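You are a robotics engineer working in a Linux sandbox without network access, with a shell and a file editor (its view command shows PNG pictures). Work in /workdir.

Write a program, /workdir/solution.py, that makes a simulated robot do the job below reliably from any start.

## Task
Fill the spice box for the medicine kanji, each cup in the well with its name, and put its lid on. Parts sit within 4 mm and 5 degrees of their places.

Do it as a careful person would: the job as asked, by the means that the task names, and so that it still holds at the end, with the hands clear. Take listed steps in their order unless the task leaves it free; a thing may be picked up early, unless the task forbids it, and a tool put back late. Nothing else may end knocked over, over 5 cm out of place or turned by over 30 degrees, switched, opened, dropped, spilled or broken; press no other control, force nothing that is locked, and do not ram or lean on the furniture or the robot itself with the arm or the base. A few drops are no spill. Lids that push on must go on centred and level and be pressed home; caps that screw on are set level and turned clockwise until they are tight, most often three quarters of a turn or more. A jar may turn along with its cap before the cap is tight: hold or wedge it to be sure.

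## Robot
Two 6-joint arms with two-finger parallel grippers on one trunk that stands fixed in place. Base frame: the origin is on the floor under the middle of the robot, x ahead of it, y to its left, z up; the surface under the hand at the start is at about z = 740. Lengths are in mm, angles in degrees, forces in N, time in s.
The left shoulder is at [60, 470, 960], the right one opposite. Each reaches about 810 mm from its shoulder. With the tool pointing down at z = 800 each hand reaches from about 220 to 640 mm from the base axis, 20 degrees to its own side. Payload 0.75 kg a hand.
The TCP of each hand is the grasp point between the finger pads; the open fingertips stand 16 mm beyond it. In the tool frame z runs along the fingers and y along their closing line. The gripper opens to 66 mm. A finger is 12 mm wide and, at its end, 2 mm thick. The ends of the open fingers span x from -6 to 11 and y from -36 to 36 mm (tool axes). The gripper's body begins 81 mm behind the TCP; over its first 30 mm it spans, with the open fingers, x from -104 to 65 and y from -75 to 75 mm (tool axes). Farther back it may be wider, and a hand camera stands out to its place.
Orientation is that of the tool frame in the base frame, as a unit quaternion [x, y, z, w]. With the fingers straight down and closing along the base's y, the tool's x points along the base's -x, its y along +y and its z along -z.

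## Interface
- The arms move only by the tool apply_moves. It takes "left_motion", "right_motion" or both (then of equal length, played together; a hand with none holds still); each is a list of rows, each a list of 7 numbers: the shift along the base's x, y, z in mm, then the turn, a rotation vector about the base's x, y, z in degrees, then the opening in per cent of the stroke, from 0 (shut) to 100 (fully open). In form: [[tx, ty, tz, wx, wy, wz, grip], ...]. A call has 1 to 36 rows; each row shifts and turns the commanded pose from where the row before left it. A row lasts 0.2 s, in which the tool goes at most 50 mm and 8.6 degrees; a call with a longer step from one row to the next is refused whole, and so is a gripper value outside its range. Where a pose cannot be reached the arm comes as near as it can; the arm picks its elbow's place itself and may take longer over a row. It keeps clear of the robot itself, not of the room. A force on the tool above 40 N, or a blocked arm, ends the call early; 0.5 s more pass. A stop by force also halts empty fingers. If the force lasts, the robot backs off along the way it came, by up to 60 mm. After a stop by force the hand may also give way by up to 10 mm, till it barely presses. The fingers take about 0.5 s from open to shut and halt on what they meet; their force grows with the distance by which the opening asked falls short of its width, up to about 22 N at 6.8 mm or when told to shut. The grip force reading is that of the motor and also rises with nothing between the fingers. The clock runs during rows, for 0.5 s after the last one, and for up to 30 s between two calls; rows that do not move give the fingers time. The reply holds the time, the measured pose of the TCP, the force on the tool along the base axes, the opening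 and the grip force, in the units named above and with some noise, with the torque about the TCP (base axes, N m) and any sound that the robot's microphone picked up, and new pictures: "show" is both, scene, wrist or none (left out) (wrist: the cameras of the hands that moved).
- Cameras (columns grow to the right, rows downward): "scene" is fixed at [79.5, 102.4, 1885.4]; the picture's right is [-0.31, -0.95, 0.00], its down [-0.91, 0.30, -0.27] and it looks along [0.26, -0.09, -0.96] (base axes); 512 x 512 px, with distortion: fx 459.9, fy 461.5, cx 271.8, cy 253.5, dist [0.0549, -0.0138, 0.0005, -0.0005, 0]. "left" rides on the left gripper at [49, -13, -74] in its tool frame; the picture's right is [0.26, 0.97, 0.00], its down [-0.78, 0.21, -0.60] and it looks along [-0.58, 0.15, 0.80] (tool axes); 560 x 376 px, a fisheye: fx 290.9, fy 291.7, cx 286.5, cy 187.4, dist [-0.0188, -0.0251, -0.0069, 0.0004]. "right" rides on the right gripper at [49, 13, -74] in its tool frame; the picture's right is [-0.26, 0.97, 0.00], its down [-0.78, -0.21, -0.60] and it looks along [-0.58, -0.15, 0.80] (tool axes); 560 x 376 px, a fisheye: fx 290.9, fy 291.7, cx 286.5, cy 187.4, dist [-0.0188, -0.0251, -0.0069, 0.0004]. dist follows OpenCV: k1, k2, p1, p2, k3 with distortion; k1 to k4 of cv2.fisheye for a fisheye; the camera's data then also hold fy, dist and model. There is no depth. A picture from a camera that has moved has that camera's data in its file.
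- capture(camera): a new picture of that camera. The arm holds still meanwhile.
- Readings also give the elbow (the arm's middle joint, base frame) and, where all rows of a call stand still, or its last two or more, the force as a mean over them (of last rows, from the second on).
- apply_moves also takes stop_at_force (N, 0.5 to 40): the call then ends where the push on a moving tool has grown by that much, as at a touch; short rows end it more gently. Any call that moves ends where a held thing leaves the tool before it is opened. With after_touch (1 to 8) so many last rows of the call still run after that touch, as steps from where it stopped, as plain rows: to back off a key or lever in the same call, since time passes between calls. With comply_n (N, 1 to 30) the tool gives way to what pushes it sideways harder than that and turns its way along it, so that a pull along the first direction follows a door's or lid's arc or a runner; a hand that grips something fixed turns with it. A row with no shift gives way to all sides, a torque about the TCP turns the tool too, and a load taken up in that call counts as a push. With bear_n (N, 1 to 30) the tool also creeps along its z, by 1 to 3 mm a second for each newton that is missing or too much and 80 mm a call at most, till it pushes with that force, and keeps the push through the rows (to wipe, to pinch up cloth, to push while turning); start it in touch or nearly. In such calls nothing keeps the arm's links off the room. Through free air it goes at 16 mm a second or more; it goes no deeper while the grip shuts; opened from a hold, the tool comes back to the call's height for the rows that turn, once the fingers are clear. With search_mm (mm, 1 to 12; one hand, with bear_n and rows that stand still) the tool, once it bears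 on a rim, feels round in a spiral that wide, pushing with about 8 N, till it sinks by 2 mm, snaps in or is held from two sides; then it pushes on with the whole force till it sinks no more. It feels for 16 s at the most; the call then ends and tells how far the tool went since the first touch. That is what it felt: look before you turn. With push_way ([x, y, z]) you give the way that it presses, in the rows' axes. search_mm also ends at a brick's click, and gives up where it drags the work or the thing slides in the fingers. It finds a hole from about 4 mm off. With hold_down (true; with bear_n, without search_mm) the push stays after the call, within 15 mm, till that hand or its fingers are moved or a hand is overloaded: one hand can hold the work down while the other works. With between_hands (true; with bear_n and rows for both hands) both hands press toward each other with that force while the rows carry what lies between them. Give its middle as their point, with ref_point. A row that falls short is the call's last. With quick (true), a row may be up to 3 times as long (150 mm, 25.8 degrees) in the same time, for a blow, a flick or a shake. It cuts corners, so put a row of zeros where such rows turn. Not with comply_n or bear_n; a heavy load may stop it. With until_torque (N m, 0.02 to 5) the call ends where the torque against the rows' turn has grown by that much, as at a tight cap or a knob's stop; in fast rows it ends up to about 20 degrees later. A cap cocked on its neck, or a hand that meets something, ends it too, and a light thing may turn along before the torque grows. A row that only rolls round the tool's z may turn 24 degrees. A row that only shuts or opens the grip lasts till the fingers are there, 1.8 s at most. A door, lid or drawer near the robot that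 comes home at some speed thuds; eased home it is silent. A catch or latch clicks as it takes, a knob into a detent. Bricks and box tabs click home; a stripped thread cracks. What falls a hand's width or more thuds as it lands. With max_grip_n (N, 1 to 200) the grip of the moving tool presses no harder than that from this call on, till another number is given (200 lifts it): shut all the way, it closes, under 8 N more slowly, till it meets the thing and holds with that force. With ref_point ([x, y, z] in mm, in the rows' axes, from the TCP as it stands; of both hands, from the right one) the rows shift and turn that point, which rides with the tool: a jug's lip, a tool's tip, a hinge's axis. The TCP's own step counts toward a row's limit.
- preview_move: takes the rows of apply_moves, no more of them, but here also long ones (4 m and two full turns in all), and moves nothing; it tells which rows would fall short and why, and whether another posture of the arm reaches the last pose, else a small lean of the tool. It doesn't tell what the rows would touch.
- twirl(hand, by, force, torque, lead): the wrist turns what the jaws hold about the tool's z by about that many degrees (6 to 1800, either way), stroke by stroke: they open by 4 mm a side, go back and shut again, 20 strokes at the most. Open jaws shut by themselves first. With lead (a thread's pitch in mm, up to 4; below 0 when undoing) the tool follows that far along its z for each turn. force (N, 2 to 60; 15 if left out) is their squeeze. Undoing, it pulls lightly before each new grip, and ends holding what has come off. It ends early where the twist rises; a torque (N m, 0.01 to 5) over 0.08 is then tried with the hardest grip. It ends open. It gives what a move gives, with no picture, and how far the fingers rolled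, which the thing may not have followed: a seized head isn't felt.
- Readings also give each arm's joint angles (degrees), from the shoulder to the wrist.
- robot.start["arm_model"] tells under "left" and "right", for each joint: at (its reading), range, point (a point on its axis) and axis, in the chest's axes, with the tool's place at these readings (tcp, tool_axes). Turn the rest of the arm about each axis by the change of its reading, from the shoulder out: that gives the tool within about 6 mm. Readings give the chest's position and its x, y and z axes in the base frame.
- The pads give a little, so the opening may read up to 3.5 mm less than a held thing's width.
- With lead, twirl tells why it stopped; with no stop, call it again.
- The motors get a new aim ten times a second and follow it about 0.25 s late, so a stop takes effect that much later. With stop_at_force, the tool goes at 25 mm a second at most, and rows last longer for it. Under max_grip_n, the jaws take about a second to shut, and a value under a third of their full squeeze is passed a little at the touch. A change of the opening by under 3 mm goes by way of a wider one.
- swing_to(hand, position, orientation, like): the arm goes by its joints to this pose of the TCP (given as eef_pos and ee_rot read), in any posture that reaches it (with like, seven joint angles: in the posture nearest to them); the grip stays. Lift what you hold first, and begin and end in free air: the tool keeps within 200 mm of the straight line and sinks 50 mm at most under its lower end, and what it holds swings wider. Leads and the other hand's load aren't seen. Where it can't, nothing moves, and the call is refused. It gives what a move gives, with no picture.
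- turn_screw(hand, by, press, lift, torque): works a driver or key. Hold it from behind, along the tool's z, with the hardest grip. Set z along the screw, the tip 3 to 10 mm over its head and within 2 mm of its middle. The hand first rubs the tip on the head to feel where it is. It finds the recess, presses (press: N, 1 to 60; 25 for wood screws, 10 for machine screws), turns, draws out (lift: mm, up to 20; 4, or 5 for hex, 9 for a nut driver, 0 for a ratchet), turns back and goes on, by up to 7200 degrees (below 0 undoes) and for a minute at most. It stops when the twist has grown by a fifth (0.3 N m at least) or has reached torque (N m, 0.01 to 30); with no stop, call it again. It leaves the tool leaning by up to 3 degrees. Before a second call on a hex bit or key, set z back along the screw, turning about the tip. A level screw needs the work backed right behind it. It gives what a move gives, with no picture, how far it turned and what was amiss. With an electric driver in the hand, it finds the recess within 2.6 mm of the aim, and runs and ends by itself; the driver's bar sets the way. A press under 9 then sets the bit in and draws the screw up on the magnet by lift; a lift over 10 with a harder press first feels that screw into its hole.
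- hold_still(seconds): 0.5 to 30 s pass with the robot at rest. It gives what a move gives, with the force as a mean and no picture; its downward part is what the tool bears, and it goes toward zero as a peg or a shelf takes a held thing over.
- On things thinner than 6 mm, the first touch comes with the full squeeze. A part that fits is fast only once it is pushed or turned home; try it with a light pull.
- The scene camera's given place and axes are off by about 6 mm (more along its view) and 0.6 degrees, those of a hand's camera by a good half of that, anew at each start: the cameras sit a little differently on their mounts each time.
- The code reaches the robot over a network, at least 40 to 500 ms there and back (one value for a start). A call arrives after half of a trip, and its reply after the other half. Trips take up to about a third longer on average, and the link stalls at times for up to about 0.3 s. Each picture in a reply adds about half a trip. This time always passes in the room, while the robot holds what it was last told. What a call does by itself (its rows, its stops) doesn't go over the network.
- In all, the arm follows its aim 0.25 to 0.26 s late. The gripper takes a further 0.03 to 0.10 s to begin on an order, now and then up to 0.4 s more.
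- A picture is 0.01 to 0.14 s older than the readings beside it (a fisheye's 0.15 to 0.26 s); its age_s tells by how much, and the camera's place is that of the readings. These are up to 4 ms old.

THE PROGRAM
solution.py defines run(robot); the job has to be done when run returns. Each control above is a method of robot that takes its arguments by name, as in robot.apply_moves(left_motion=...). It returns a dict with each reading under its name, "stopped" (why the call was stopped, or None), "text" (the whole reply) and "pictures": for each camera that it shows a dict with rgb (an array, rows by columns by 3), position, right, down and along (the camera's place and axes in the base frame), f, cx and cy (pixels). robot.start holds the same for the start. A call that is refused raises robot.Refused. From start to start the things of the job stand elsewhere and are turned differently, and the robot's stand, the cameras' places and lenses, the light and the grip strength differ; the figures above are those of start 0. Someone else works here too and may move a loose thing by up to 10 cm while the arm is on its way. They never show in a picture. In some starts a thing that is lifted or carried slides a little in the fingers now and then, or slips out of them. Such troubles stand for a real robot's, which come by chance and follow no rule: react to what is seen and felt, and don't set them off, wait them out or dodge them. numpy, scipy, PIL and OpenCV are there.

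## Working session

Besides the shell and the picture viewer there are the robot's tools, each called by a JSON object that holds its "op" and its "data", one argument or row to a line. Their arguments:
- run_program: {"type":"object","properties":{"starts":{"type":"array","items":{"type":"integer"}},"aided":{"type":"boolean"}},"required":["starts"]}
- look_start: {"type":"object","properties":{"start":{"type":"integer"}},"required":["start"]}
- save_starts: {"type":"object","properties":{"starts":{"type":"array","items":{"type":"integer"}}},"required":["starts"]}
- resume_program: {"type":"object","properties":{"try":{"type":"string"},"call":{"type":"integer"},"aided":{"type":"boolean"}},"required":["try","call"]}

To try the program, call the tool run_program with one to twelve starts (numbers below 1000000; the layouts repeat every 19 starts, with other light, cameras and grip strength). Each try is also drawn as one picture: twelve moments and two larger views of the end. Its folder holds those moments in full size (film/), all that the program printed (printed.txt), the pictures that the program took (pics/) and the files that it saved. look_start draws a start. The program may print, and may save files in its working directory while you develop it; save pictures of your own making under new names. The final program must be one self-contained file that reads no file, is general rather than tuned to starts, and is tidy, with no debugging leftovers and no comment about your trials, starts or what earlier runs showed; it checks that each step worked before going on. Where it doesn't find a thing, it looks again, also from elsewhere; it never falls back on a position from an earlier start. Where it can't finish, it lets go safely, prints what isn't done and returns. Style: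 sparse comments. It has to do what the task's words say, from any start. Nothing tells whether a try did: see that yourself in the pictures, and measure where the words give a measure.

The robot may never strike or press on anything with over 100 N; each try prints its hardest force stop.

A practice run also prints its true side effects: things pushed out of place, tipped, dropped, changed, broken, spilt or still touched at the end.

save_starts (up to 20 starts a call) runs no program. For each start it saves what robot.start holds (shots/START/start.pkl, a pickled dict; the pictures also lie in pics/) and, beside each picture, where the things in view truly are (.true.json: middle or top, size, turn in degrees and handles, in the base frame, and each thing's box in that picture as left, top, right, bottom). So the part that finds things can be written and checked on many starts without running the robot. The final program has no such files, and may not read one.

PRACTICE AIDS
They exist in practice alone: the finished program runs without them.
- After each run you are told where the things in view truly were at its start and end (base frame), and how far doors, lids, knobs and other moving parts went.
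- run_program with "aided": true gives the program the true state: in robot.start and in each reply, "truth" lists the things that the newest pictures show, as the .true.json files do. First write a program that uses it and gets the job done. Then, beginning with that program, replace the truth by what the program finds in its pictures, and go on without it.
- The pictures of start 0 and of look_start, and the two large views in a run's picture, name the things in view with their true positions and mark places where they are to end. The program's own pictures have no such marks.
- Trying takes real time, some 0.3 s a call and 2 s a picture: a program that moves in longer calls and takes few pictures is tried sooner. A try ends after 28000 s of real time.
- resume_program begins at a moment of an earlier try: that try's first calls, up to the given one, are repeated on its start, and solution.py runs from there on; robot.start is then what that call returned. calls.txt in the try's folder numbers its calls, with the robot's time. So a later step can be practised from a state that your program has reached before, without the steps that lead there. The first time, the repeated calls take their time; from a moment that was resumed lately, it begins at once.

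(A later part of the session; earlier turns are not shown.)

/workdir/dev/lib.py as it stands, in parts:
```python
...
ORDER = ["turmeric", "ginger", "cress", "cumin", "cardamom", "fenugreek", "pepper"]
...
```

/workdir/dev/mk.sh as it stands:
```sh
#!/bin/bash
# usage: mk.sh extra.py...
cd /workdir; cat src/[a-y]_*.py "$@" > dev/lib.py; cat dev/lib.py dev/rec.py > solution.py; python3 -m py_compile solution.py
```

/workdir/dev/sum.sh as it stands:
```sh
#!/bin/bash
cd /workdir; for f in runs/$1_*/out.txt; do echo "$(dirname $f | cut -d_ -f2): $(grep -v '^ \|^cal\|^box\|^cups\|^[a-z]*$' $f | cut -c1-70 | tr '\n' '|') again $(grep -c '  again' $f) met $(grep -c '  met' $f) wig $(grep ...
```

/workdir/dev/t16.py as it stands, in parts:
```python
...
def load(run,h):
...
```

```bash
cd /workdir && ls runs | tail -12; grep -n -B14 -A22 'held thing left' runs/030_start56/out.txt | cut -c1-170; echo ------; grep -n -B10 -A10 'did not get round' runs/030_start920/out.txt | cut -c1-170; echo; grep -h '  close' runs/030_*/out.txt
```

```text
026_start50
026_start52
026_start53
026_start54
026_start56
026_start57
030_start56
030_start905
030_start920
030_start940
030_start953
030_start954
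11-cal left 0.79 [470.5 -39.5 779.7]
12-cal left 0.82 [470.1 -38.4 779.4]
13-cal left 0.88 [469.1 -39.5 780.2]
14-cal [ 0.   0.1 -0.2  0.4 -2.2 -6.4] 2.871920880511291 [ 5.  -3.2 -6. ]
15-box [471.4 -37.8 780. ] 35.872551629317904 [-0.5  0.2] [ 11.8 -24.  -28.8 -30.4 -24.4 -23.3] [ 75.4 100.  116.1] [103.  100.   97.9]
16-turmeric
17-cups {'turmeric': ([666.0, 245.0], 0.8, 7), 'ginger': ([370.0, 164.0], 0.68, 0), 'cress': ([545.0, 281.0], 0.85, 1), 'cumin': ([641.0, 426.0], 0.54, 7), 'cardamom': ([
18-turmeric
19-  plan left 21
20-  cup q 0.86 [ 1.2  1.  -3.4] 784.6 [-0.3 -0.4  0. ]
21-  close 7.5 [ 7.5 40. ] [ 7.3 40. ]
22-  cup q 0.78 [0.5 0.3 0.7] 785.3 [-0.2 -0.3  0. ]
23-  grasp [-1.1 -0.9 -1.2]
24-  width 48.0
25:the left arm stopped in row 8 (left hand): the held thing left the tool; the commanded pose is now the measured one
26-turmeric
27-cups {'turmeric': ([671.0, 254.0], 0.82, 8), 'ginger': ([370.0, 163.0], 0.68, 0), 'cress': ([545.0, 281.0], 0.84, 1), 'cumin': ([641.0, 426.0], 0.54, 6), 'cardamom': (
28-turmeric
29-  plan left 21
30-  cup q 0.89 [ 2.6  0.  -2.4] 785.6 [-0.3 -0.3  0. ]
31-  close 6.8 [ 6.8 40. ] [ 8.  39.5]
32-  cup q 0.79 [ 0.4  0.2 -0.1] 785.5 [-0.1 -0.3  0. ]
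33-  grasp [-0.7 -1.6 -1.1]
34-  width 47.7
35-  held q 0.69 [-3.7 -0.5 -5.9] [-1.1 -0.5  0.5] [-0.3 -0.7  0.1] 47.7
36-  box q 0.67 [ 0.5 -0.5 -0.5] [ 0.   0.1 -0.3] [0.2 0.5 0.6]
37-  held q 0.67 [-3.7  0.1 -5.9] [0.  0.6 0. ] [ 0.2  0.1 -0.1] 47.7
38-  box q 0.62 [-0.8  1.3  1.7] [-0.2 -0.   0.1] [0.2 0.2 0.3]
39-  entry [0.2 0.4 1.3] [-0.1  0.1 -0.1]
40-  depth [ 0.3  0.4 -8.9] [-0.7, 0.7, 1.7]
41-  bottom 18.7 [  0.5   0.  -18.7] [0.2, 0.2, 1.9]
42-  box q 0.75 [ 0.2 -1.2 -0.6] [0.1 0.1 0.2] [0.2 0.2 0.3]
43-  seated q 0.92 [-0.9  0.2 -0.3] [-0.4 -0.4 -0. ]
44-ginger
45-  relay [346.  66. 740.]
46-  plan left 12
47-  cup q 0.68 [ 0.7 -0.  -1.7] 786.3 [-0.1  0.   0. ]
------
49-  box q 0.81 [ 0.9 -0.6 -1.2] [ 0.5 -0.   0.4] [0.5 0.3 0.5]
50-  seated q 0.83 [ 1.2 -0.2  1. ] [ 0.3 -0.6  0. ]
51-cress
52-  relay [271. -81. 740.]
53-  plan left 12
54-  cup q 0.91 [ 1.8 -0.9 -5.3] 782.7 [-0.3 -0.2 -0. ]
55-  close 1.5 [ 1.5 42.4] [ 2.8 38.9]
56-  cup q 0.85 [ 0.6 -0.4  0.1] 782.9 [-0.4 -0.4 -0. ]
57-  again [ 0.  -1.6  3.3]
58-  grasp [-4.1 -1.9 -5.4]
59:the hand did not get round the cress cup
60-cress
61-  relay [271. -81. 740.]
62-  plan left 12
63-  cup q 0.90 [-0.9  0.6 -2.2] 780.7 [-0.3 -0.2 -0. ]
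64-  close 1.1 [ 1.1 42.6] [ 0.  59.5]
65-  cup q 0.82 [ 0.7 -0.5  2.1] 782.7 [-0.3 -0.3 -0. ]
66-  grasp [-0.7 -0.1 -0.4]
67-  width 47.9
68-  held q 0.82 [-1.5 -0.2 -6.5] [ 0.3 -0.2  0.4] [-0.1 -0.7  0. ] 47.8
69-  set down [ 0.3 -0.8 -0.9]

  close 7.5 [ 7.5 40. ] [ 7.3 40. ]
  close 6.8 [ 6.8 40. ] [ 8.  39.5]
  close 0.2 [ 0.2 37.8] [0.3 9.2]
  close 0.3 [ 0.3 37.6] [ 0. 42.]
  close 6.1 [ 6.1 40.1] [ 0.7 40. ]
  close 0.5 [ 0.5 42.7] [ 0.  53.6]
  close 8.9 [ 8.9 40.2] [ 6.1 45.5]
  close 0.7 [ 0.7 40.6] [ 0. 51.]
  close 4.0 [ 4.  41.9] [ 0.4 40. ]
  close 0.7 [ 0.7 41.7] [ 0.  57.7]
  close 7.1 [ 7.1 40. ] [ 2.2 36.6]
  close 11.4 [11.4 42.8] [ 4.9 40. ]
  close 3.6 [ 3.6 40.2] [ 1.6 24. ]
  close 1.0 [ 1.  21.6] [ 1.  12.5]
  close 0.2 [ 0.2 42.9] [ 1.6 34.2]
  close 0.3 [ 0.3 40.6] [ 1.7 40. ]
  close 0.4 [ 0.4 40.1] [ 2.4 39.7]
  close 0.9 [ 0.9 40. ] [ 1.6 10.1]
  close 1.0 [ 1.  40.3] [ 3.7 23.8]
  close 2.5 [ 2.5 42.6] [ 1.5 27.8]
  close 2.0 [ 2.  17.9] [0.3 9.3]
  close 1.5 [ 1.5 42.4] [ 2.8 38.9]
  close 1.1 [ 1.1 42.6] [ 0.  59.5]
  close 0.4 [ 0.4 42.5] [ 0.  71.8]
  close 2.5 [ 2.5 40.2] [ 1.7 40. ]
  close 0.4 [ 0.4 40.8] [ 0.  56.8]
  close 1.1 [ 1.1 40.2] [ 4.1 39.9]
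  close 1.7 [ 1.7 40.5] [ 0.  57.1]
  close 2.7 [ 2.7 41.2] [ 1.3 23.4]
  close 3.9 [ 3.9 40. ] [ 0.  57.8]
  close 1.0 [ 1. 40.] [ 2.  35.8]
  close 0.7 [ 0.7 37.8] [ 0. 58.]
  close 1.6 [ 1.6 41.5] [ 1.7 32.8]
  close 6.8 [ 6.8 19.9] [ 3.  14.9]
  close 1.2 [ 1.2 16.9] [ 0.  22.1]
  close 4.1 [ 4.1 40.9] [ 1. 40.]
  close 1.7 [ 1.7 42.8] [ 0.  56.3]
  close 0.8 [ 0.8 40.4] [ 4.5 43.8]
  close 1.4 [ 1.4 40.8] [ 0.  59.2]
  close 4.4 [ 4.4 40. ] [ 1.8 40. ]
  close 2.4 [ 2.4 41.4] [ 0.  54.7]
  close 2.3 [ 2.3 40.1] [1.7 8.6]
  close 1.5 [ 1.5 37.4] [ 1.4 22.1]
  close 1.2 [ 1.2 16.6] [1.5 9.4]
  close 5.7 [ 5.7 14.7] [ 0.  19.4]
  close 1.3 [ 1.3 37.5] [ 1.  12.1]
  close 1.4 [ 1.4 40.7] [ 0.7 35.6]
  close 0.8 [ 0.8 40.6] [ 1.1 39.3]
  close 0.8 [ 0.8 40. ] [ 0.2 40. ]
  close 6.3 [ 6.3 40.8] [ 0.  59.1]
  close 1.2 [ 1.2 40.1] [1.5 8.3]
  close 6.8 [ 6.8 35.7] [ 0.  56.4]
  close 3.8 [ 3.8 43.9] [ 1.  26.8]
  close 9.7 [ 9.7 24.1] [ 0.  53.1]
  close 0.6 [ 0.6 41.7] [ 2.7 40. ]
  close 0.2 [ 0.2 17.8] [ 0.9 31. ]
  close 3.7 [ 3.7 40.2] [ 0.  34.8]
  close 2.4 [ 2.4 40.3] [ 0.6 40. ]
  close 3.1 [ 3.1 42.1] [ 0.  57.5]
  close 1.8 [ 1.8 41.1] [ 4.2 43.2]
  close 0.9 [ 0.9 40.5] [ 0.  58.8]
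  close 3.9 [ 3.9 40. ] [ 0.7 40. ]
  close 6.0 [ 6. 40.] [ 1.4 35.2]
  close 1.3 [ 1.3 39.7] [ 0.9 28.7]
```

```bash
cd /workdir && cat dev/xdrop.py dev/x6.py dev/rec.py dev/x8.py dev/replay.py
```

```text
class _Dropper:
    def __init__(s, robot): s._r = robot; s.start = robot.start; s.Refused = robot.Refused; s.at = None
    def __getattr__(s, n): return getattr(s._r, n)
    def apply_moves(s, **k):
        if s.at is not None:
            key = [x for x in k if x.endswith('_motion')][0]
            k[key] = [r[:6] + [100.0 if i >= s.at else r[6]] for i, r in enumerate(k[key])]; s.at = None
        return s._r.apply_moves(**k)

def truth_now(robot):
    return {t['name']: t for t in robot.capture(camera='scene')['truth']}

def drop(robot, arm, poses, back):
    """Open the fingers `back` rows before the end of the move."""
    n = 0; here, facing = arm.pos, arm.rot
    for pos, rot in poses:
        n += int(np.ceil(max(norm(pos - here) / 40, norm(turned(rot @ facing.T)) / 7) - 1e-6)); here, facing = pos, rot
    robot.at = max(n - back, 1); arm.grip = 0.01
    arm.move(*poses); arm.grip = 100.0

def run(robot):
    np.set_printoptions(precision=1, suppress=True, linewidth=200)
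    robot = _Dropper(robot); job = Job(robot); rng = np.random.default_rng(int(abs(robot.start['left_eef_pos'][0]) * 10) + SEED)
    job.persist(job.set_up, lambda: job.box_seen, 4, "x")
    pick = job.pick; todo = set(DROPS)
    def dropping_pick(arm, name, rot):
        held = pick(arm, name, rot)
        if name in todo:
            todo.discard(name); kind = rng.choice(KINDS)
            if kind == 'box': target = job.box + np.r_[rng.uniform(-80, 80, 2), 0]
            elif kind == 'cup': target = job.tops()[rng.integers(len(job.cups))] + np.r_[rng.uniform(-35, 35, 2), 0]
            else: target = np.array([rng.uniform(350, 520), rng.uniform(100, 330), 0])
            way = unit(at_height(target - arm.pos, 0)); lean = 15 if kind != 'tip' else 60
            end = at_height(target + 45 * way, CLEAR); sw = 0 if lean == 15 else rng.choice([-100, -70, 70, 100])
            for _ in range(30):
                r2 = hand_rot(arm.bearing(end) + sw, lean)
                if arm.spare_reach(end, r2) > 5 and end[0] < 560: break
                end = end - 10 * unit(at_height(end - arm.shoulder, 0))
            if lean == 60:
                arm.move((at_height(arm.pos, CLEAR + 20), rot), (at_height(end - 50 * way, CLEAR + 20), r2))
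                drop(robot, arm, [(at_height(end, CLEAR + 10), r2)], 2)
            else:
                drop(robot, arm, [(at_height(arm.pos, CLEAR), rot), (end, r2)], 3)
            arm.came_from = arm.pos - 45 * way
            robot.hold_still(seconds=2)
            t = truth_now(robot).get(name + ' cup')
            print('DROP', name, kind, t and (t['centre'], t['tilt'], t['yaw']))
            raise Trouble('dropped')
        return held
    job.pick = dropping_pick
    for index, name in enumerate(ORDER[:UPTO]):
        job.persist(lambda: job.bring_cup(index), lambda: index in job.filled, 9, f"the {name} cup is not in its well")
    print('done\n')
SEED, DROPS, KINDS, UPTO = 1, ORDER[:4], ['tip', 'tip', 'cup', 'box'], 4


class _Rec:
    def __init__(s, robot):
        s._r = robot; s.start = robot.start; s.Refused = robot.Refused; s.log = [('start', {}, robot.start)]
    def __getattr__(s, n):
        f = getattr(s._r, n)
        def g(**k):
            r = f(**k); s.log.append((n, k, r)); return r
        return g
_run = run
_NOTES = []
def note(tag, **k):
    import copy
    _NOTES.append((len(_REC.log) - 1, tag, copy.deepcopy(k)))
def run(robot):
    import pickle, sys, traceback
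    global _REC
    _REC = _Rec(robot); out = sys.stdout; sys.stdout = open('out.txt', 'w')
    try: _run(_REC)
    except Exception: traceback.print_exc(file=out); traceback.print_exc(file=sys.stdout)
    finally:
        sys.stdout.close(); sys.stdout = out
        pickle.dump((_REC.log, _NOTES), open('log.pkl', 'wb'))
        print(open('out.txt').read().strip().split('\n')[-1][:60])
_full=run
def run(robot):
    global Job
    job=resumed(robot); real=Job; np.set_printoptions(precision=1, suppress=True, linewidth=200)
    try:
        for index, name in enumerate(ORDER):
            if index in job.filled: continue
            job.persist(lambda: job.bring_cup(index), lambda: index in job.filled, 12, f"the {name} cup is not in its well")
            if index>=UPTO: break
        else: job.persist(job.cover, lambda: job.covered, 8, "lid")
        print('done\n')
    except GiveUp as reason: print('Stopped',reason)
UPTO=2
# usage: replay.py libname rundir call  -> replays the log, writes dev/xstate.py at the first step that begins at or after call
import sys,pickle,base64,importlib,io,contextlib,numpy as np
sys.path.insert(0,'/workdir/dev')
L=importlib.import_module(sys.argv[1]); L.note=lambda *a,**k:None
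log,notes=pickle.load(open(sys.argv[2]+'/log.pkl','rb')); N=int(sys.argv[3])
class Fake:
    Refused=KeyError; start=log[0][2]; n=0
    def __getattr__(s,name):
        def g(**k):
            s.n+=1; assert log[s.n][0]==name and log[s.n][1].get('show')==k.get('show'),(s.n,name); return log[s.n][2]
        return g
robot=Fake()
class Done(BaseException): pass
def hook(f):
    def g(job,*a):
        if robot.n>=N:
            st=dict(start={k:v for k,v in log[0][2].items() if k not in('pictures','truth')},
                arms={a.name:{k:getattr(a,k) for k in('offsets','mount_shift','mount_rot','cast','way','grip','parked')} for a in job.arms},
                job={k:getattr(job,k) for k in('box','box_rot','box_seen','front','filled','lid_home','lost_at','empty_places')},
                cups={n:(c.top,c.costs.astype(np.float16),c.studied) for n,c in job.cups.items()},active=job.active.name,flat=[x.astype(np.float16) for x in job.flat])
            import zlib
            open('/workdir/dev/xstate.py','w').write('''
import pickle as _p, base64 as _b, zlib as _z
_ST=_p.loads(_z.decompress(_b.b64decode(%r)))
def resumed(robot):
    now=robot.start; robot.start=dict(_ST['start'],**{k:v for k,v in now.items() if k!='arm_model'}); job=Job(robot)
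    job.__dict__.update(_ST['job']); job.active=getattr(job,_ST['active']); job.flat=[x.astype(float) for x in _ST['flat']]
    for a in job.arms:
        a.__dict__.update(_ST['arms'][a.name]); note('calibrated',arm=a.name,offsets=a.offsets,mount_shift=a.mount_shift,mount_rot=a.mount_rot,cast=a.cast,box=job.box,yaw=heading(job.box_rot[:,0]))
    for n,(top,costs,close) in _ST['cups'].items(): job.cups[n]=Cup(top,costs.astype(float)); job.cups[n].studied=close; job.cups[n].score=0
    return job
'''%base64.b64encode(zlib.compress(pickle.dumps(st))).decode())
            raise Done
        return f(job,*a)
    return g
L.Job.bring_cup=hook(L.Job.bring_cup); L.Job.cover=hook(L.Job.cover)
try:
    with contextlib.redirect_stdout(io.StringIO()): L.run(robot)
except Done: print('resume from call',robot.n,'t',log[robot.n][2]['t'])
```

```bash
cd /workdir && cat > dev/x9.py <<'EOF'

_product = product
def product(*a):
    if len(a) == 3 and len(list(a[2])) > 1:
        a = (a[0], a[1], [-24, -16, 16, 24])
    return _product(*a)
SEED, DROPS, KINDS, UPTO = 3, ORDER[:2], ['tip'], 2
EOF
bash dev/mk.sh dev/xdrop.py dev/x9.py && tail -5 dev/lib.py
```

```text
def product(*a):
    if len(a) == 3 and len(list(a[2])) > 1:
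        a = (a[0], a[1], [-24, -16, 16, 24])
    return _product(*a)
SEED, DROPS, KINDS, UPTO = 3, ORDER[:2], ['tip'], 2
```

{"op": "run_program", "data": {
  "starts": [58,59,60,61],
  "aided": true
}}

```text
start 58: the program ran to its end; ended at 429 s after 220 calls; force stops 0; side effects: none; picture: runs/031_start58/film.png
truly, at the start (base frame, mm): spice box middle [417.0, -83.0, 760.0], turned -100.0 degrees; turmeric cup middle [397.0, 115.0, 767.0], turned -93.0 degrees; cumin cup middle [366.0, 290.0, 767.0], turned 142.0 degrees; cress cup middle [482.0, 200.0, 767.0], turned -79.0 degrees; ginger cup middle [312.0, 115.0, 767.0], turned -86.0 degrees; pepper cup middle [501.0, 383.0, 763.0], turned 121.0 degrees; fenugreek cup middle [581.0, 219.0, 763.0], turned 172.0 degrees; cardamom cup middle [624.0, 337.0, 763.0], turned -115.0 degrees; spice box lid middle [386.0, -376.0, 775.0], turned -141.0 degrees; mustard cup middle [312.0, 200.0, 767.0], turned -93.0 degrees; chilli cup middle [397.0, 200.0, 767.0], turned -100.0 degrees; cream tray middle [397.0, 200.0, 745.0], turned -90.0 degrees
truly, at the end (base frame, mm): spice box middle [416.0, -83.0, 760.0], turned -100.0 degrees; turmeric cup middle [416.0, -83.0, 776.0], turned -84.0 degrees; cress cup middle [468.0, -127.0, 776.0], turned -148.0 degrees; ginger cup middle [480.0, -60.0, 776.0], turned -108.0 degrees; pepper cup middle [428.0, -16.0, 776.0], turned 91.0 degrees; fenugreek cup middle [364.0, -39.0, 776.0], turned 139.0 degrees; cardamom cup middle [352.0, -106.0, 776.0], turned -144.0 degrees; spice box lid middle [416.0, -85.0, 806.0], turned -111.0 degrees; mustard cup middle [312.0, 200.0, 767.0], turned -93.0 degrees; chilli cup middle [397.0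, 200.0, 767.0], turned -100.0 degrees; cream tray middle [397.0, 200.0, 745.0], turned -90.0 degrees
The box is filled and its lid is on.

start 59: the program ran to its end; ended at 499 s after 229 calls; force stops 0; side effects: none; picture: runs/031_start59/film.png
truly, at the start (base frame, mm): spice box middle [449.0, -64.0, 760.0], turned 176.0 degrees; turmeric cup middle [450.0, 143.0, 767.0], turned -97.0 degrees; cumin cup middle [378.0, 319.0, 767.0], turned -104.0 degrees; cress cup middle [466.0, 432.0, 763.0], turned -56.0 degrees; ginger cup middle [365.0, 149.0, 767.0], turned -90.0 degrees; pepper cup middle [547.0, 212.0, 767.0], turned 176.0 degrees; fenugreek cup middle [627.0, 317.0, 763.0], turned -14.0 degrees; cardamom cup middle [463.0, 312.0, 767.0], turned -83.0 degrees; spice box lid middle [471.0, -346.0, 775.0], turned 35.0 degrees; mustard cup middle [372.0, 234.0, 767.0], turned -97.0 degrees; chilli cup middle [456.0, 227.0, 767.0], turned -104.0 degrees; cream tray middle [456.0, 227.0, 745.0], turned -94.0 degrees
truly, at the end (base frame, mm): spice box middle [449.0, -64.0, 760.0], turned 176.0 degrees; turmeric cup middle [449.0, -63.0, 776.0], turned -101.0 degrees; cumin cup middle [380.0, -58.0, 776.0], turned -133.0 degrees; cress cup middle [411.0, -121.0, 776.0], turned -123.0 degrees; ginger cup middle [480.0, -124.0, 776.0], turned -102.0 degrees; pepper cup middle [516.0, -69.0, 776.0], turned 141.0 degrees; fenugreek cup middle [486.0, -7.0, 776.0], turned -62.0 degrees; cardamom cup middle [419.0, -2.0, 776.0], turned -129.0 degrees; spice box lid middle [450.0, -63.0, 806.0], turned 65.0 degrees; mustard cup middle [371.0, 234.0, 767.0], turned -97.0 degrees; chilli cup middle [456.0, 228.0, 767.0],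 turned -104.0 degrees; cream tray middle [455.0, 227.0, 745.0], turned -94.0 degrees
The box is filled and its lid is on.

start 60: the program ran to its end; ended at 621 s after 307 calls; force stops 0; side effects: none; picture: runs/031_start60/film.png
truly, at the start (base frame, mm): spice box middle [418.0, -58.0, 760.0], turned 95.0 degrees; turmeric cup middle [293.0, 307.0, 767.0], turned -8.0 degrees; cumin cup middle [414.0, 335.0, 767.0], turned 62.0 degrees; cress cup middle [589.0, 388.0, 763.0], turned 122.0 degrees; ginger cup middle [295.0, 153.0, 767.0], turned -91.0 degrees; pepper cup middle [612.0, 254.0, 763.0], turned 108.0 degrees; fenugreek cup middle [474.0, 252.0, 767.0], turned -39.0 degrees; cardamom cup middle [402.0, 437.0, 763.0], turned -9.0 degrees; spice box lid middle [401.0, -375.0, 775.0], turned 20.0 degrees; mustard cup middle [302.0, 238.0, 767.0], turned -98.0 degrees; chilli cup middle [386.0, 231.0, 767.0], turned -105.0 degrees; cream tray middle [386.0, 231.0, 745.0], turned -95.0 degrees; leaflet middle [682.0, -20.0, 873.0], turned -92.0 degrees
truly, at the end (base frame, mm): spice box middle [418.0, -55.0, 760.0], turned 95.0 degrees; turmeric cup middle [417.0, -56.0, 776.0], turned -66.0 degrees; cumin cup middle [412.0, 12.0, 776.0], turned -7.0 degrees; cress cup middle [356.0, -26.0, 776.0], turned 71.0 degrees; ginger cup middle [361.0, -93.0, 776.0], turned -83.0 degrees; pepper cup middle [423.0, -124.0, 776.0], turned 11.0 degrees; fenugreek cup middle [479.0, -85.0, 776.0], turned -105.0 degrees; cardamom cup middle [473.0, -17.0, 776.0], turned -133.0 degrees; spice box lid middle [418.0, -54.0, 806.0], turned 53.0 degrees; mustard cup middle [301.0, 238.0, 767.0], turned -97.0 degrees; chilli cup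 middle [386.0, 231.0, 767.0], turned -104.0 degrees; cream tray middle [386.0, 231.0, 745.0], turned -94.0 degrees; paste cup middle [697.0, 265.0, 776.0], turned -90.0 degrees
The box is filled and its lid is on.

start 61: the program ran to its end; ended at 384 s after 229 calls; force stops 0; side effects: none; picture: runs/031_start61/film.png
truly, at the start (base frame, mm): spice box middle [393.0, -64.0, 760.0], turned -80.0 degrees; turmeric cup middle [394.0, 150.0, 767.0], turned -90.0 degrees; cumin cup middle [382.0, 442.0, 763.0], turned -59.0 degrees; cress cup middle [390.0, 317.0, 767.0], turned -53.0 degrees; ginger cup middle [290.0, 474.0, 763.0], turned -107.0 degrees; pepper cup middle [292.0, 310.0, 767.0], turned 134.0 degrees; fenugreek cup middle [609.0, 335.0, 763.0], turned 131.0 degrees; cardamom cup middle [631.0, 472.0, 763.0], turned -159.0 degrees; spice box lid middle [420.0, -378.0, 775.0], turned 107.0 degrees; chilli cup middle [390.0, 235.0, 767.0], turned -97.0 degrees; cream tray middle [390.0, 235.0, 745.0], turned -87.0 degrees; mustard cup middle [305.0, 231.0, 767.0], turned -90.0 degrees; paste cup middle [697.0, 265.0, 776.0], turned -90.0 degrees; leaflet middle [682.0, -11.0, 873.0], turned -90.0 degrees; small cooker middle [782.0, 375.0, 794.0], turned -90.0 degrees
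truly, at the end (base frame, mm): spice box middle [393.0, -64.0, 760.0], turned -80.0 degrees; turmeric cup middle [393.0, -63.0, 776.0], turned -104.0 degrees; cumin cup middle [404.0, -131.0, 776.0], turned -106.0 degrees; cress cup middle [457.0, -88.0, 776.0], turned -113.0 degrees; ginger cup middle [444.0, -19.0, 776.0], turned 180.0 degrees; pepper cup middle [382.0, 2.0, 776.0], turned 71.0 degrees; fenugreek cup middle [329.0, -40.0, 776.0], turned 85.0 degrees; spice box lid middle [391.0, -64.0, 806.0], turned 143.0 degrees; mustard cup middle [305.0, 231.0, 767.0], turned -90.0 degrees; chilli cup middle [390.0, 235.0, 767.0], turned -97.0 degrees; cream tray middle [390.0, 235.0, 745.0], turned -87.0 degrees
The box is filled and its lid is on.
```

```bash
cd /workdir && bash dev/sum.sh 031; grep -n 'stray\|rescue\|stand up\|stood' runs/031_*/out.txt | cut -c1-200; bash dev/mk.sh dev/xdrop.py dev/x6.py dev/x9.py && grep -c DROP dev/lib.py
```

```text
start58: the left arm stopped in row 8 (left hand): the held thing left the too|The box is filled and its lid is on.| again 2 met 0 wig 0 stray 0
start59: the pepper cup is not where it was|The box is filled and its lid is on.| again 2 met 0 wig 3 stray 0
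start60: the turmeric cup is not where it was|the left arm stopped in row 10 (left hand): the held thing left the to|the right arm stopped in row 8 (right hand): the held thing left the t|The box is filled and its lid is on.| again 2 met 0 wig 2 stray 2
start61: the pepper cup is not where it was|The box is filled and its lid is on.| again 2 met 0 wig 3 stray 0
runs/031_start60/out.txt:169:  stray [586.7 251.4] 0.86 [546.1 241.8 763.2] 90 -173
runs/031_start60/out.txt:170:  stray [546.1 241.8] 0.93 [547.1 241.8 762.1] 91 -172
runs/031_start60/out.txt:171:  rescue plan 21.2 left [-2.5 -9.  -9. ] -147.0 34.0 3.9
runs/031_start60/out.txt:172:  stray q 0.71 [-3.4 -1.8  0.3] [-0.  0.  0.]
runs/031_start60/out.txt:173:  stray grasp [-0.2  0.5 -1.1] [-0.8, 0.5, 0.6]
runs/031_start60/out.txt:174:  stray width 48.4
runs/031_start60/out.txt:175:  stand up -5.0 [445. 165. 744.] 45.0 69.0 0.0 16.0
runs/031_start60/out.txt:176:  stood [ 2.  -1.5  1.6] [-4.9, 4.4, 8.9]
4
```

{"op": "run_program", "data": {
  "starts": [62,63,64,65],
  "aided": true
}}

```text
start 62: the program ran to its end; ended at 292 s after 140 calls; force stops 0; side effects: none; picture: runs/032_start62/film.png
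truly, at the start (base frame, mm): spice box middle [468.0, -37.0, 760.0], turned -92.0 degrees; turmeric cup middle [431.0, 154.0, 767.0], turned -97.0 degrees; cumin cup middle [357.0, 329.0, 767.0], turned -104.0 degrees; cress cup middle [664.0, 482.0, 763.0], turned 155.0 degrees; ginger cup middle [444.0, 310.0, 767.0], turned 106.0 degrees; pepper cup middle [382.0, 452.0, 763.0], turned 7.0 degrees; fenugreek cup middle [640.0, 306.0, 763.0], turned 133.0 degrees; cardamom cup middle [526.0, 309.0, 767.0], turned -114.0 degrees; spice box lid middle [441.0, -323.0, 775.0], turned -66.0 degrees; chilli cup middle [437.0, 238.0, 767.0], turned -104.0 degrees; mustard cup middle [352.0, 244.0, 767.0], turned -97.0 degrees; cream tray middle [437.0, 238.0, 745.0], turned -94.0 degrees; paste cup middle [747.0, 265.0, 776.0], turned -90.0 degrees; leaflet middle [730.0, -22.0, 873.0], turned -87.0 degrees
truly, at the end (base frame, mm): spice box middle [467.0, -36.0, 760.0], turned -91.0 degrees; turmeric cup middle [467.0, -36.0, 776.0], turned -17.0 degrees; cumin cup middle [357.0, 329.0, 767.0], turned -104.0 degrees; cress cup middle [664.0, 482.0, 763.0], turned 155.0 degrees; ginger cup middle [527.0, -3.0, 776.0], turned -143.0 degrees; pepper cup middle [382.0, 452.0, 763.0], turned 7.0 degrees; fenugreek cup middle [640.0, 306.0, 763.0], turned 133.0 degrees; cardamom cup middle [521.0, 308.0, 767.0], turned -113.0 degrees; spice box lid middle [441.0, -323.0, 775.0], turned -66.0 degrees; leaflet middle [730.0, -22.0, 873.0], turned -87.0 degrees; chilli cup middle [437.0, 238.0, 767.0], turned -104.0 degrees; cream tray middle [437.0, 238.0, 745.0], turned -94.0 degrees; mustard cup middle [351.0, 243.0, 767.0], turned -97.0 degrees; paste cup middle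 [747.0, 265.0, 776.0], turned -90.0 degrees
done

start 63: the program ran to its end; ended at 254 s after 148 calls; force stops 0; side effects: none; picture: runs/032_start63/film.png
truly, at the start (base frame, mm): spice box middle [427.0, -9.0, 760.0], turned -98.0 degrees; turmeric cup middle [384.0, 195.0, 767.0], turned -96.0 degrees; cumin cup middle [308.0, 369.0, 767.0], turned -103.0 degrees; cress cup middle [482.0, 483.0, 763.0], turned -146.0 degrees; ginger cup middle [278.0, 212.0, 767.0], turned -31.0 degrees; pepper cup middle [383.0, 531.0, 763.0], turned 24.0 degrees; fenugreek cup middle [453.0, 355.0, 767.0], turned -175.0 degrees; cardamom cup middle [615.0, 336.0, 763.0], turned 25.0 degrees; spice box lid middle [480.0, -324.0, 775.0], turned 180.0 degrees; mustard cup middle [303.0, 284.0, 767.0], turned -96.0 degrees; chilli cup middle [388.0, 280.0, 767.0], turned -103.0 degrees; cream tray middle [388.0, 280.0, 745.0], turned -93.0 degrees; paste cup middle [697.0, 315.0, 776.0], turned -90.0 degrees; leaflet middle [687.0, 15.0, 873.0], turned -90.0 degrees
truly, at the end (base frame, mm): spice box middle [427.0, -9.0, 760.0], turned -98.0 degrees; turmeric cup middle [428.0, -8.0, 776.0], turned -33.0 degrees; cumin cup middle [307.0, 370.0, 767.0], turned -103.0 degrees; cress cup middle [482.0, 483.0, 763.0], turned -146.0 degrees; ginger cup middle [231.0, -38.0, 763.0], turned -93.0 degrees; pepper cup middle [383.0, 531.0, 763.0], turned 24.0 degrees; fenugreek cup middle [454.0, 355.0, 767.0], turned -176.0 degrees; cardamom cup middle [615.0, 336.0, 763.0], turned 25.0 degrees; spice box lid middle [480.0, -324.0, 775.0], turned 180.0 degrees; mustard cup middle [302.0, 285.0, 767.0], turned -96.0 degrees; chilli cup middle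 [387.0, 280.0, 767.0], turned -103.0 degrees; cream tray middle [387.0, 280.0, 745.0], turned -93.0 degrees; leaflet middle [687.0, 15.0, 873.0], turned -90.0 degrees
Traceback (most recent call last):
  File "solution.py", line 1582, in run
    try: _run(_REC)
         ~~~~^^^^^^
  File "solution.py", line 1553, in run
    job.persist(lambda: job.bring_cup(index), lambda: index in job.filled, 9, f"the {name} cup is not in its well")
    ~~~~~~~~~~~^^^^^^^^^^^^^^^^^^^^^^^^^^^^^^^^^^^^^^^^^^^^^^^^^^^^^^^^^^^^^^^^^^^^^^^^^^^^^^^^^^^^^^^^^^^^^^^^^^^^
  File "solution.py", line 875, in persist
    raise GiveUp(failure)
<run_path>.GiveUp: the ginger cup is not in its well
<run_path>.GiveUp: the ginger cup is not in its well

start 64: the program ran to its end; ended at 222 s after 110 calls; force stops 0; side effects: none; picture: runs/032_start64/film.png
truly, at the start (base frame, mm): spice box middle [471.0, -152.0, 760.0], turned -92.0 degrees; turmeric cup middle [518.0, 366.0, 763.0], turned 178.0 degrees; cumin cup middle [356.0, 217.0, 767.0], turned 117.0 degrees; cress cup middle [327.0, 359.0, 763.0], turned -144.0 degrees; ginger cup middle [337.0, 50.0, 767.0], turned -164.0 degrees; pepper cup middle [506.0, 185.0, 767.0], turned -17.0 degrees; fenugreek cup middle [485.0, 38.0, 767.0], turned 116.0 degrees; cardamom cup middle [432.0, 211.0, 767.0], turned -75.0 degrees; spice box lid middle [517.0, -507.0, 775.0], turned 20.0 degrees; mustard cup middle [352.0, 121.0, 767.0], turned -89.0 degrees; chilli cup middle [437.0, 126.0, 767.0], turned -96.0 degrees; cream tray middle [437.0, 126.0, 745.0], turned -86.0 degrees
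truly, at the end (base frame, mm): spice box middle [471.0, -152.0, 760.0], turned -92.0 degrees; turmeric cup middle [470.0, -152.0, 776.0], turned 106.0 degrees; cumin cup middle [356.0, 217.0, 767.0], turned 117.0 degrees; cress cup middle [327.0, 359.0, 763.0], turned -144.0 degrees; ginger cup middle [530.0, -120.0, 776.0], turned -118.0 degrees; pepper cup middle [506.0, 185.0, 767.0], turned -17.0 degrees; fenugreek cup middle [485.0, 38.0, 767.0], turned 116.0 degrees; cardamom cup middle [432.0, 211.0, 767.0], turned -75.0 degrees; spice box lid middle [517.0, -507.0, 775.0], turned 20.0 degrees; leaflet middle [739.0, -128.0, 873.0], turned -88.0 degrees; chilli cup middle [437.0, 126.0, 767.0], turned -96.0 degrees; cream tray middle [437.0, 126.0, 745.0], turned -86.0 degrees; mustard cup middle [353.0, 125.0, 767.0], turned -91.0 degrees; paste cup middle [747.0, 165.0, 776.0], turned -90.0 degrees
done

start 65: the program ran to its end; ended at 409 s after 175 calls; force stops 0; side effects: none; picture: runs/032_start65/film.png
truly, at the start (base frame, mm): spice box middle [431.0, -176.0, 760.0], turned 92.0 degrees; turmeric cup middle [397.0, 42.0, 767.0], turned -93.0 degrees; cumin cup middle [292.0, 212.0, 767.0], turned -9.0 degrees; cress cup middle [605.0, 151.0, 763.0], turned -67.0 degrees; ginger cup middle [298.0, 43.0, 767.0], turned 40.0 degrees; pepper cup middle [419.0, 296.0, 763.0], turned 160.0 degrees; fenugreek cup middle [486.0, 129.0, 767.0], turned -115.0 degrees; cardamom cup middle [363.0, 212.0, 767.0], turned -102.0 degrees; spice box lid middle [458.0, -516.0, 775.0], turned -108.0 degrees; mustard cup middle [312.0, 127.0, 767.0], turned -93.0 degrees; chilli cup middle [397.0, 127.0, 767.0], turned -100.0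 degrees; cream tray middle [397.0, 127.0, 745.0], turned -90.0 degrees; leaflet middle [677.0, -139.0, 873.0], turned -93.0 degrees; paste cup middle [697.0, 165.0, 776.0], turned -90.0 degrees
truly, at the end (base frame, mm): spice box middle [431.0, -176.0, 760.0], turned 92.0 degrees; turmeric cup middle [431.0, -176.0, 776.0], turned 118.0 degrees; cumin cup middle [292.0, 212.0, 767.0], turned -9.0 degrees; cress cup middle [605.0, 151.0, 763.0], turned -67.0 degrees; ginger cup middle [373.0, -211.0, 776.0], turned -56.0 degrees; pepper cup middle [419.0, 296.0, 763.0], turned 160.0 degrees; fenugreek cup middle [486.0, 129.0, 767.0], turned -115.0 degrees; cardamom cup middle [363.0, 212.0, 767.0], turned -102.0 degrees; spice box lid middle [458.0, -516.0, 775.0], turned -108.0 degrees; mustard cup middle [312.0, 127.0, 767.0], turned -93.0 degrees; leaflet middle [677.0, -139.0, 873.0], turned -93.0 degrees; chilli cup middle [397.0, 127.0, 767.0], turned -100.0 degrees; cream tray middle [397.0, 127.0, 745.0], turned -90.0 degrees
done
```

```bash
cd /workdir && for s in 62 63 64 65; do echo "== $s"; grep -v '^  \(cup\|box\|held\|close\|grasp\|width\|entry\|depth\|bottom\|seated\|plan\|again\|set down\|relay\)\|^cal\|^cups\|^box\|^[a-z]*$' runs/032_start$s/out.txt | cut -c1-150 | head -50; done
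```

```text
== 62
DROP turmeric tip ([555.0, 355.0, 774.0], 70, -4.0)
  stray [510.5 306.4] 0.88 [558.5 353.6 772.8] 70 76
  stray [558.5 353.6] 1.11 [557.2 353.4 773.2] 70 76
  rescue plan 37.2 left [-2.5  9.  -9. ] 80.0 22.0 13.1
  stray q 0.71 [ 0.2 -0.7  1.6] [-0.  0.  0.]
  stray grasp [-0.5 -0.3  0.4] [-6.9, 1.1, 3.3]
  stray width 47.9
  stand up -3.3 [505. 168. 744.] 45.0 69.0 0.0 24.0
  stood [ 0.5  0.4 -2.8] [-2.2, 2.5, 2.0]
DROP ginger tip ([398.0, 288.0, 767.0], 0, -136.0)
  wiggled [ 0.3  0.  -6.1] [6.0, -8.1, -1.0]
== 63
the turmeric cup is not where it was
DROP turmeric tip ([405.0, 377.0, 767.0], 0, 9.0)
the left arm stopped in row 8 (left hand): the held thing left the tool; the commanded pose is now the measured one
the left arm stopped in row 10 (left hand): the held thing left the tool; the commanded pose is now the measured one
the hand did not get round the ginger cup
the hand did not get round the ginger cup
the hand did not get round the ginger cup
the hand did not get round the ginger cup
Traceback (most recent call last):
  File "solution.py", line 1582, in run
    try: _run(_REC)
         ~~~~^^^^^^
  File "solution.py", line 1553, in run
    job.persist(lambda: job.bring_cup(index), lambda: index in job.filled, 9, f"the {name} cup is not in its well")
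    ~~~~~~~~~~~^^^^^^^^^^^^^^^^^^^^^^^^^^^^^^^^^^^^^^^^^^^^^^^^^^^^^^^^^^^^^^^^^^^^^^^^^^^^^^^^^^^^^^^^^^^^^^^^^^^^
  File "solution.py", line 875, in persist
    raise GiveUp(failure)
<run_path>.GiveUp: the ginger cup is not in its well
== 64
the left arm stopped in row 8 (left hand): the held thing left the tool; the commanded pose is now the measured one
DROP ginger tip ([344.0, 74.0, 767.0], 0, -93.0)
== 65
the turmeric cup is not where it was
DROP turmeric tip ([506.0, 301.0, 765.0], 90, 4.0)
  stray [487.6 312.2] 0.95 [495.9 308.7 760.6] 89 -85
  rescue plan 22.9 left [ -9.4  -9.  -13.1] -65.0 34.0 6.7
  stray q 0.68 [ 0.3 -0.8 -0.8] [0. 0. 0.]
  stray grasp [-0.4  0.5 -0.5] [-7.0, 3.2, 0.1]
  stray width 48.3
  stand up -1.2 [277. -54. 740.] 45.0 70.0 0.0 14.0
  stood [-0.2  5.7 29.2] [0.5, -1.0, 1.2]
DROP ginger tip ([349.0, 10.0, 771.0], 12, -39.0)
the ginger cup is not where it was
  stray [344.7  19.8] 0.96 [342.2  14.3 766.9] 7 109
  rescue plan 0.4 left [-2.5  0.  -9. ] 0.0 5.0 0.0
  stray q 0.65 [ 1.7  2.  -0. ] [ 0. -0.  0.]
  stray grasp [-0.4 -0.1  0.6] [-4.5, 7.3, 2.4]
  stray width 49.5
  stand up -3.4 [352.  60. 744.] -10.0 0.0 0.0 2.0
  stood [ 0.  -0.6 -3. ] [-6.3, 7.7, 2.4]
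```

```bash
cd /workdir && sed -n '/^ginger/,$p' runs/032_start63/out.txt | cut -c1-190 | head -90; cat dev/ld.py | head -50; tail -12 runs/032_start63/calls.txt | cut -c1-260
```

```text
ginger
  relay [271. -48. 740.]
  plan left 12
  cup q 0.87 [0.9 2.1 1. ] 789.0 [-0.1 -0.2  0. ]
  close 4.3 [ 4.3 40. ] [ 1.5 11.2]
  cup q 0.86 [-0.  -0.   1.2] 790.2 [-0.1 -0.4  0. ]
  grasp [ 0.8 -0.4  0.6]
  width 47.4
the left arm stopped in row 8 (left hand): the held thing left the tool; the commanded pose is now the measured one
ginger
cups {'ginger': ([281.0, 210.0], 0.8, 1), 'cress': ([482.0, 484.0], 0.8, 6), 'cumin': ([308.0, 369.0], 0.78, 1), 'cardamom': ([616.0, 338.0], 0.87, 0), 'fenugreek': ([457.0, 355.0], 0.87, 1)
ginger
  relay [271. -42. 740.]
  plan left 12
  cup q 0.89 [-0.8  2.   1. ] 789.0 [-0.1 -0.2 -0. ]
  close 3.4 [ 3.4 39.3] [0.6 9.3]
  cup q 0.89 [-0.4  0.2  0.6] 789.6 [-0.2 -0.4  0. ]
  grasp [ 0.2 -0.4  0.6]
  width 47.4
  held q 0.75 [-0.3 -0.9 -6.5] [ 0.3 -0.9  0.3] [-1.8 -1.9  0.3] 47.4
  set down [ 1.5 -0.1 -1.7]
ginger
  plan left 15
  cup q 0.93 [ 0.8 -0.1 -1. ] 785.0 [-0.3 -0.2  0. ]
  close 1.8 [ 1.8 28.1] [ 0.  44.9]
  cup q 0.87 [-0.1  0.1 -0.4] 784.6 [-0.2 -0.4 -0. ]
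  grasp [-0.3 -1.3  0.2]
  width 47.6
the left arm stopped in row 10 (left hand): the held thing left the tool; the commanded pose is now the measured one
ginger
cups {'ginger': ([236.0, -38.0], 0.72, 4), 'cress': ([482.0, 484.0], 0.8, 6), 'cumin': ([308.0, 370.0], 0.79, 0), 'cardamom': ([616.0, 339.0], 0.89, 1), 'fenugreek': ([455.0, 355.0], 0.87, 2
ginger
  plan left 15
  cup q 0.93 [-1.7 -0.4 -3.2] 784.8 [-0.3 -0.2  0. ]
  close 1.9 [ 1.9 30.1] [ 3.5 35.9]
  cup q 0.86 [-0.3  0.7 -1.7] 783.1 [-0.2 -0.3 -0. ]
  grasp [ 8.9  5.9 38.5]
the hand did not get round the ginger cup
ginger
  plan left 15
  cup q 0.91 [ 0.4 -1.   1.9] 785.0 [-0.2 -0.2 -0. ]
  close 2.1 [ 2.1 30.8] [ 0.  46.5]
  cup q 0.89 [-0.3  0.5 -0.5] 784.6 [-0.2 -0.3  0. ]
  grasp [ 8.8  5.3 37.2]
the hand did not get round the ginger cup
ginger
  plan left 15
  cup q 0.93 [ 0.1 -0.4  0.2] 784.8 [-0.3 -0.2 -0. ]
  close 1.7 [ 1.7 29.5] [ 0.  51.9]
  cup q 0.89 [ 0.3  0.3 -0.3] 784.5 [-0.2 -0.4  0. ]
  grasp [ 9.4  5.3 37.6]
the hand did not get round the ginger cup
ginger
  plan left 15
  cup q 0.92 [-0.1 -0.3  0.5] 785.0 [-0.2 -0.2 -0. ]
  close 2.2 [ 2.2 30.5] [ 0.  53.7]
  cup q 0.89 [-0.2  0.1 -0.4] 784.6 [-0.2 -0.4 -0. ]
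  grasp [ 9.5  5.1 35.2]
the hand did not get round the ginger cup
Traceback (most recent call last):
  File "solution.py", line 1582, in run
    try: _run(_REC)
         ~~~~^^^^^^
  File "solution.py", line 1553, in run
    job.persist(lambda: job.bring_cup(index), lambda: index in job.filled, 9, f"the {name} cup is not in its well")
    ~~~~~~~~~~~^^^^^^^^^^^^^^^^^^^^^^^^^^^^^^^^^^^^^^^^^^^^^^^^^^^^^^^^^^^^^^^^^^^^^^^^^^^^^^^^^^^^^^^^^^^^^^^^^^^^
  File "solution.py", line 875, in persist
    raise GiveUp(failure)
<run_path>.GiveUp: the ginger cup is not in its well
import sys; sys.path.insert(0,'/workdir/dev')
from lib import *; from mont import mont; import pickle,types,time
np.set_printoptions(precision=2,suppress=True,linewidth=200)
def bgr(v):
    im=v.rgb if hasattr(v,'rgb') else v['rgb']
    return np.ascontiguousarray(im[...,::-1]).astype(np.uint8)
def flip(im): return np.ascontiguousarray(im[::-1,::-1])
def draw(im,v,P,col=(0,255,0),s=1):
    for u in v.project(P[:,:3]): cv2.circle(im,tuple(np.round(((u+0.5)*s-0.5)*16).astype(int).tolist()),10,col,-1,cv2.LINE_AA,4)
class Run:
    def __init__(s,d):
        s.log,s.notes=pickle.load(open(d+'/log.pkl','rb')); s.arms={}; s.cal={}
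        for h in('left','right'):
            a=Arm(types.SimpleNamespace(start=s.log[0][2]),h); a.drive=lambda *x,**k:True; s.arms[h]=a
        for i,tag,k in s.notes:
            if tag=='calibrated':
                a=s.arms[k['arm']]; a.offsets,a.mount_shift,a.mount_rot=k['offsets'].copy(),k['mount_shift'],k['mount_rot'];a.cast=k.get('cast',np.ones(3)); s.cal[k['arm']]=k
    def truth(s,i):
        T={}
        for n,k,r in s.log[:i+1]:
            if isinstance(r,dict): T.update({t['name']:t for t in r.get('truth',[])})
        return T
    def untwist(s):
        b=np.array(s.truth(3)['spice box']['centre'])
        for h,k in s.cal.items():
            a=s.arms[h]; d=a.bearing(b)-a.bearing(k['box']); a.offsets[0]+=d*a.axes[0][2]
            k['box']=turn(UP*d)@(k['box']-a.shoulder)+a.shoulder; k['yaw']+=d
    def view(s,i,h=None):
        r=s.log[i][2]; h=h or [c for c in r['pictures'] if c!='scene'][0]; return s.arms[h].view(s.shot(i,h))
    def shot(s,i,h):
        r=s.log[i][2]; a=s.arms[h]; a.read(r); return Shot(r['pictures'][h],a.joints,a.width)
    def tagged(s,tag): return [(i,k) for i,t,k in s.notes if t==tag]
import lib
lib.note=lambda *a,**k:None
137 241.8 s apply_moves
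138 242.6 s apply_moves
139 243.6 s apply_moves
140 244.8 s apply_moves
141 246.3 s apply_moves
142 247.5 s apply_moves
143 248.9 s apply_moves
144 250.0 s apply_moves
145 250.8 s apply_moves
146 251.5 s apply_moves
147 252.5 s apply_moves
148 253.7 s apply_moves
```

View /workdir/runs/032_start63/film.png

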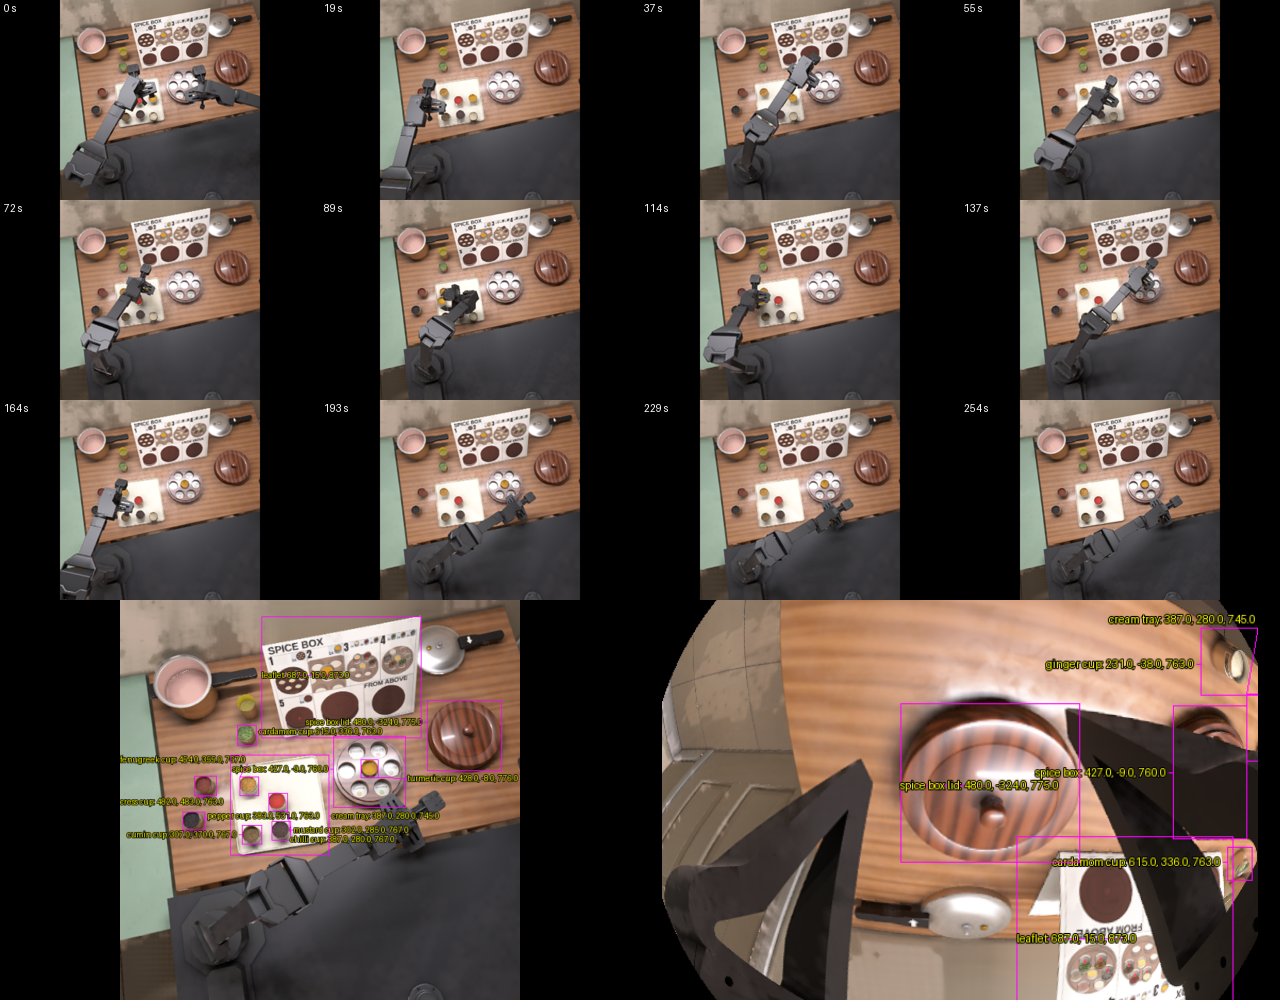

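```bash
cd /workdir && cat > dev/u60.py <<'EOF'
import sys,pickle,numpy as np
log,notes=pickle.load(open('runs/032_start63/log.pkl','rb'))
for i in range(143,149):
    n,k,r=log[i]; print(i,np.round(np.sum(k['left_motion'],0)[:6],1),r['left_eef_pos'],r['left_contact_force']); 
print(log[147][2]['text'][:700])
EOF
python3 dev/u60.py; grep -h 'relay\|stand up' runs/02[3-9]*/out.txt runs/03*/out.txt | grep -o '\[.*\]' | awk '{gsub(/[\[\]]/,""); print int($1/10)*10}' | sort -n | uniq -c | head -20
```

```text
143 [ -5.1   5.2 -22.7   0.7   0.4   0.4] [235.7, -51.2, 818.6] [-0.1, -0.4, 1.1]
144 [ -4.9   4.4 -19.3  -0.4   0.    0.2] [234.9, -51.4, 816.0] [0.8, -1.1, 1.8]
145 [ -5.4   5.3 -21.6  -0.    0.2  -0.3] [234.8, -51.3, 815.7] [0.6, -1.9, 2.4]
146 [ -8.9   8.8 -35.7  -0.1   0.2  -0.4] [234.6, -50.3, 814.9] [1.1, -1.4, 2.6]
147 [0. 0. 0. 0. 0. 0.] [234.5, -50.1, 814.7] [0.5, -1.2, 1.2]
148 [ 2.7 -5.7 67.4 -1.7 -0.7  0.3] [234.4, -51.7, 864.2] [0.4, -1.3, -3.3]
t: 252.5
left_eef_pos: [234.5, -50.1, 814.7]
left_ee_rot: [0.599, 0.788, -0.064, 0.124]
left_contact_force: [0.5, -1.2, 1.2]
left_mean force: [0.79, -1.36, 1.51]
left_torque: [0.05, 0.06, -0.04]
left_width: 65.7
left_finger_force: 0.1
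left_joint angles: [72.2, 38.7, 0.0, 81.3, -3.0, 44.2, -0.5]
left_elbow: [127.9, 246.3, 1156.8]
right_eef_pos: [308.1, -372.3, 990.7]
right_ee_rot: [-0.179, 0.984, 0.021, -0.01]
right_contact_force: [0.2, 0.3, -0.6]
right_mean force: [-0.41, 0.02, 0.05]
right_torque: [0.02, 0.02, 0.02]
right_width: 66.1
right_finger_force: 0.1
right_joint angles: [19.5, -15.2, 0.0, 119.7, 2.7, 76.4, -1.8]
right_elbow: [39.1, -475.4, 1263.2]
left joints allow a turn about the to
     55 270
      5 280
     12 290
     14 300
      1 310
      5 330
      8 340
      1 350
      5 360
      1 430
      1 440
      1 500
```

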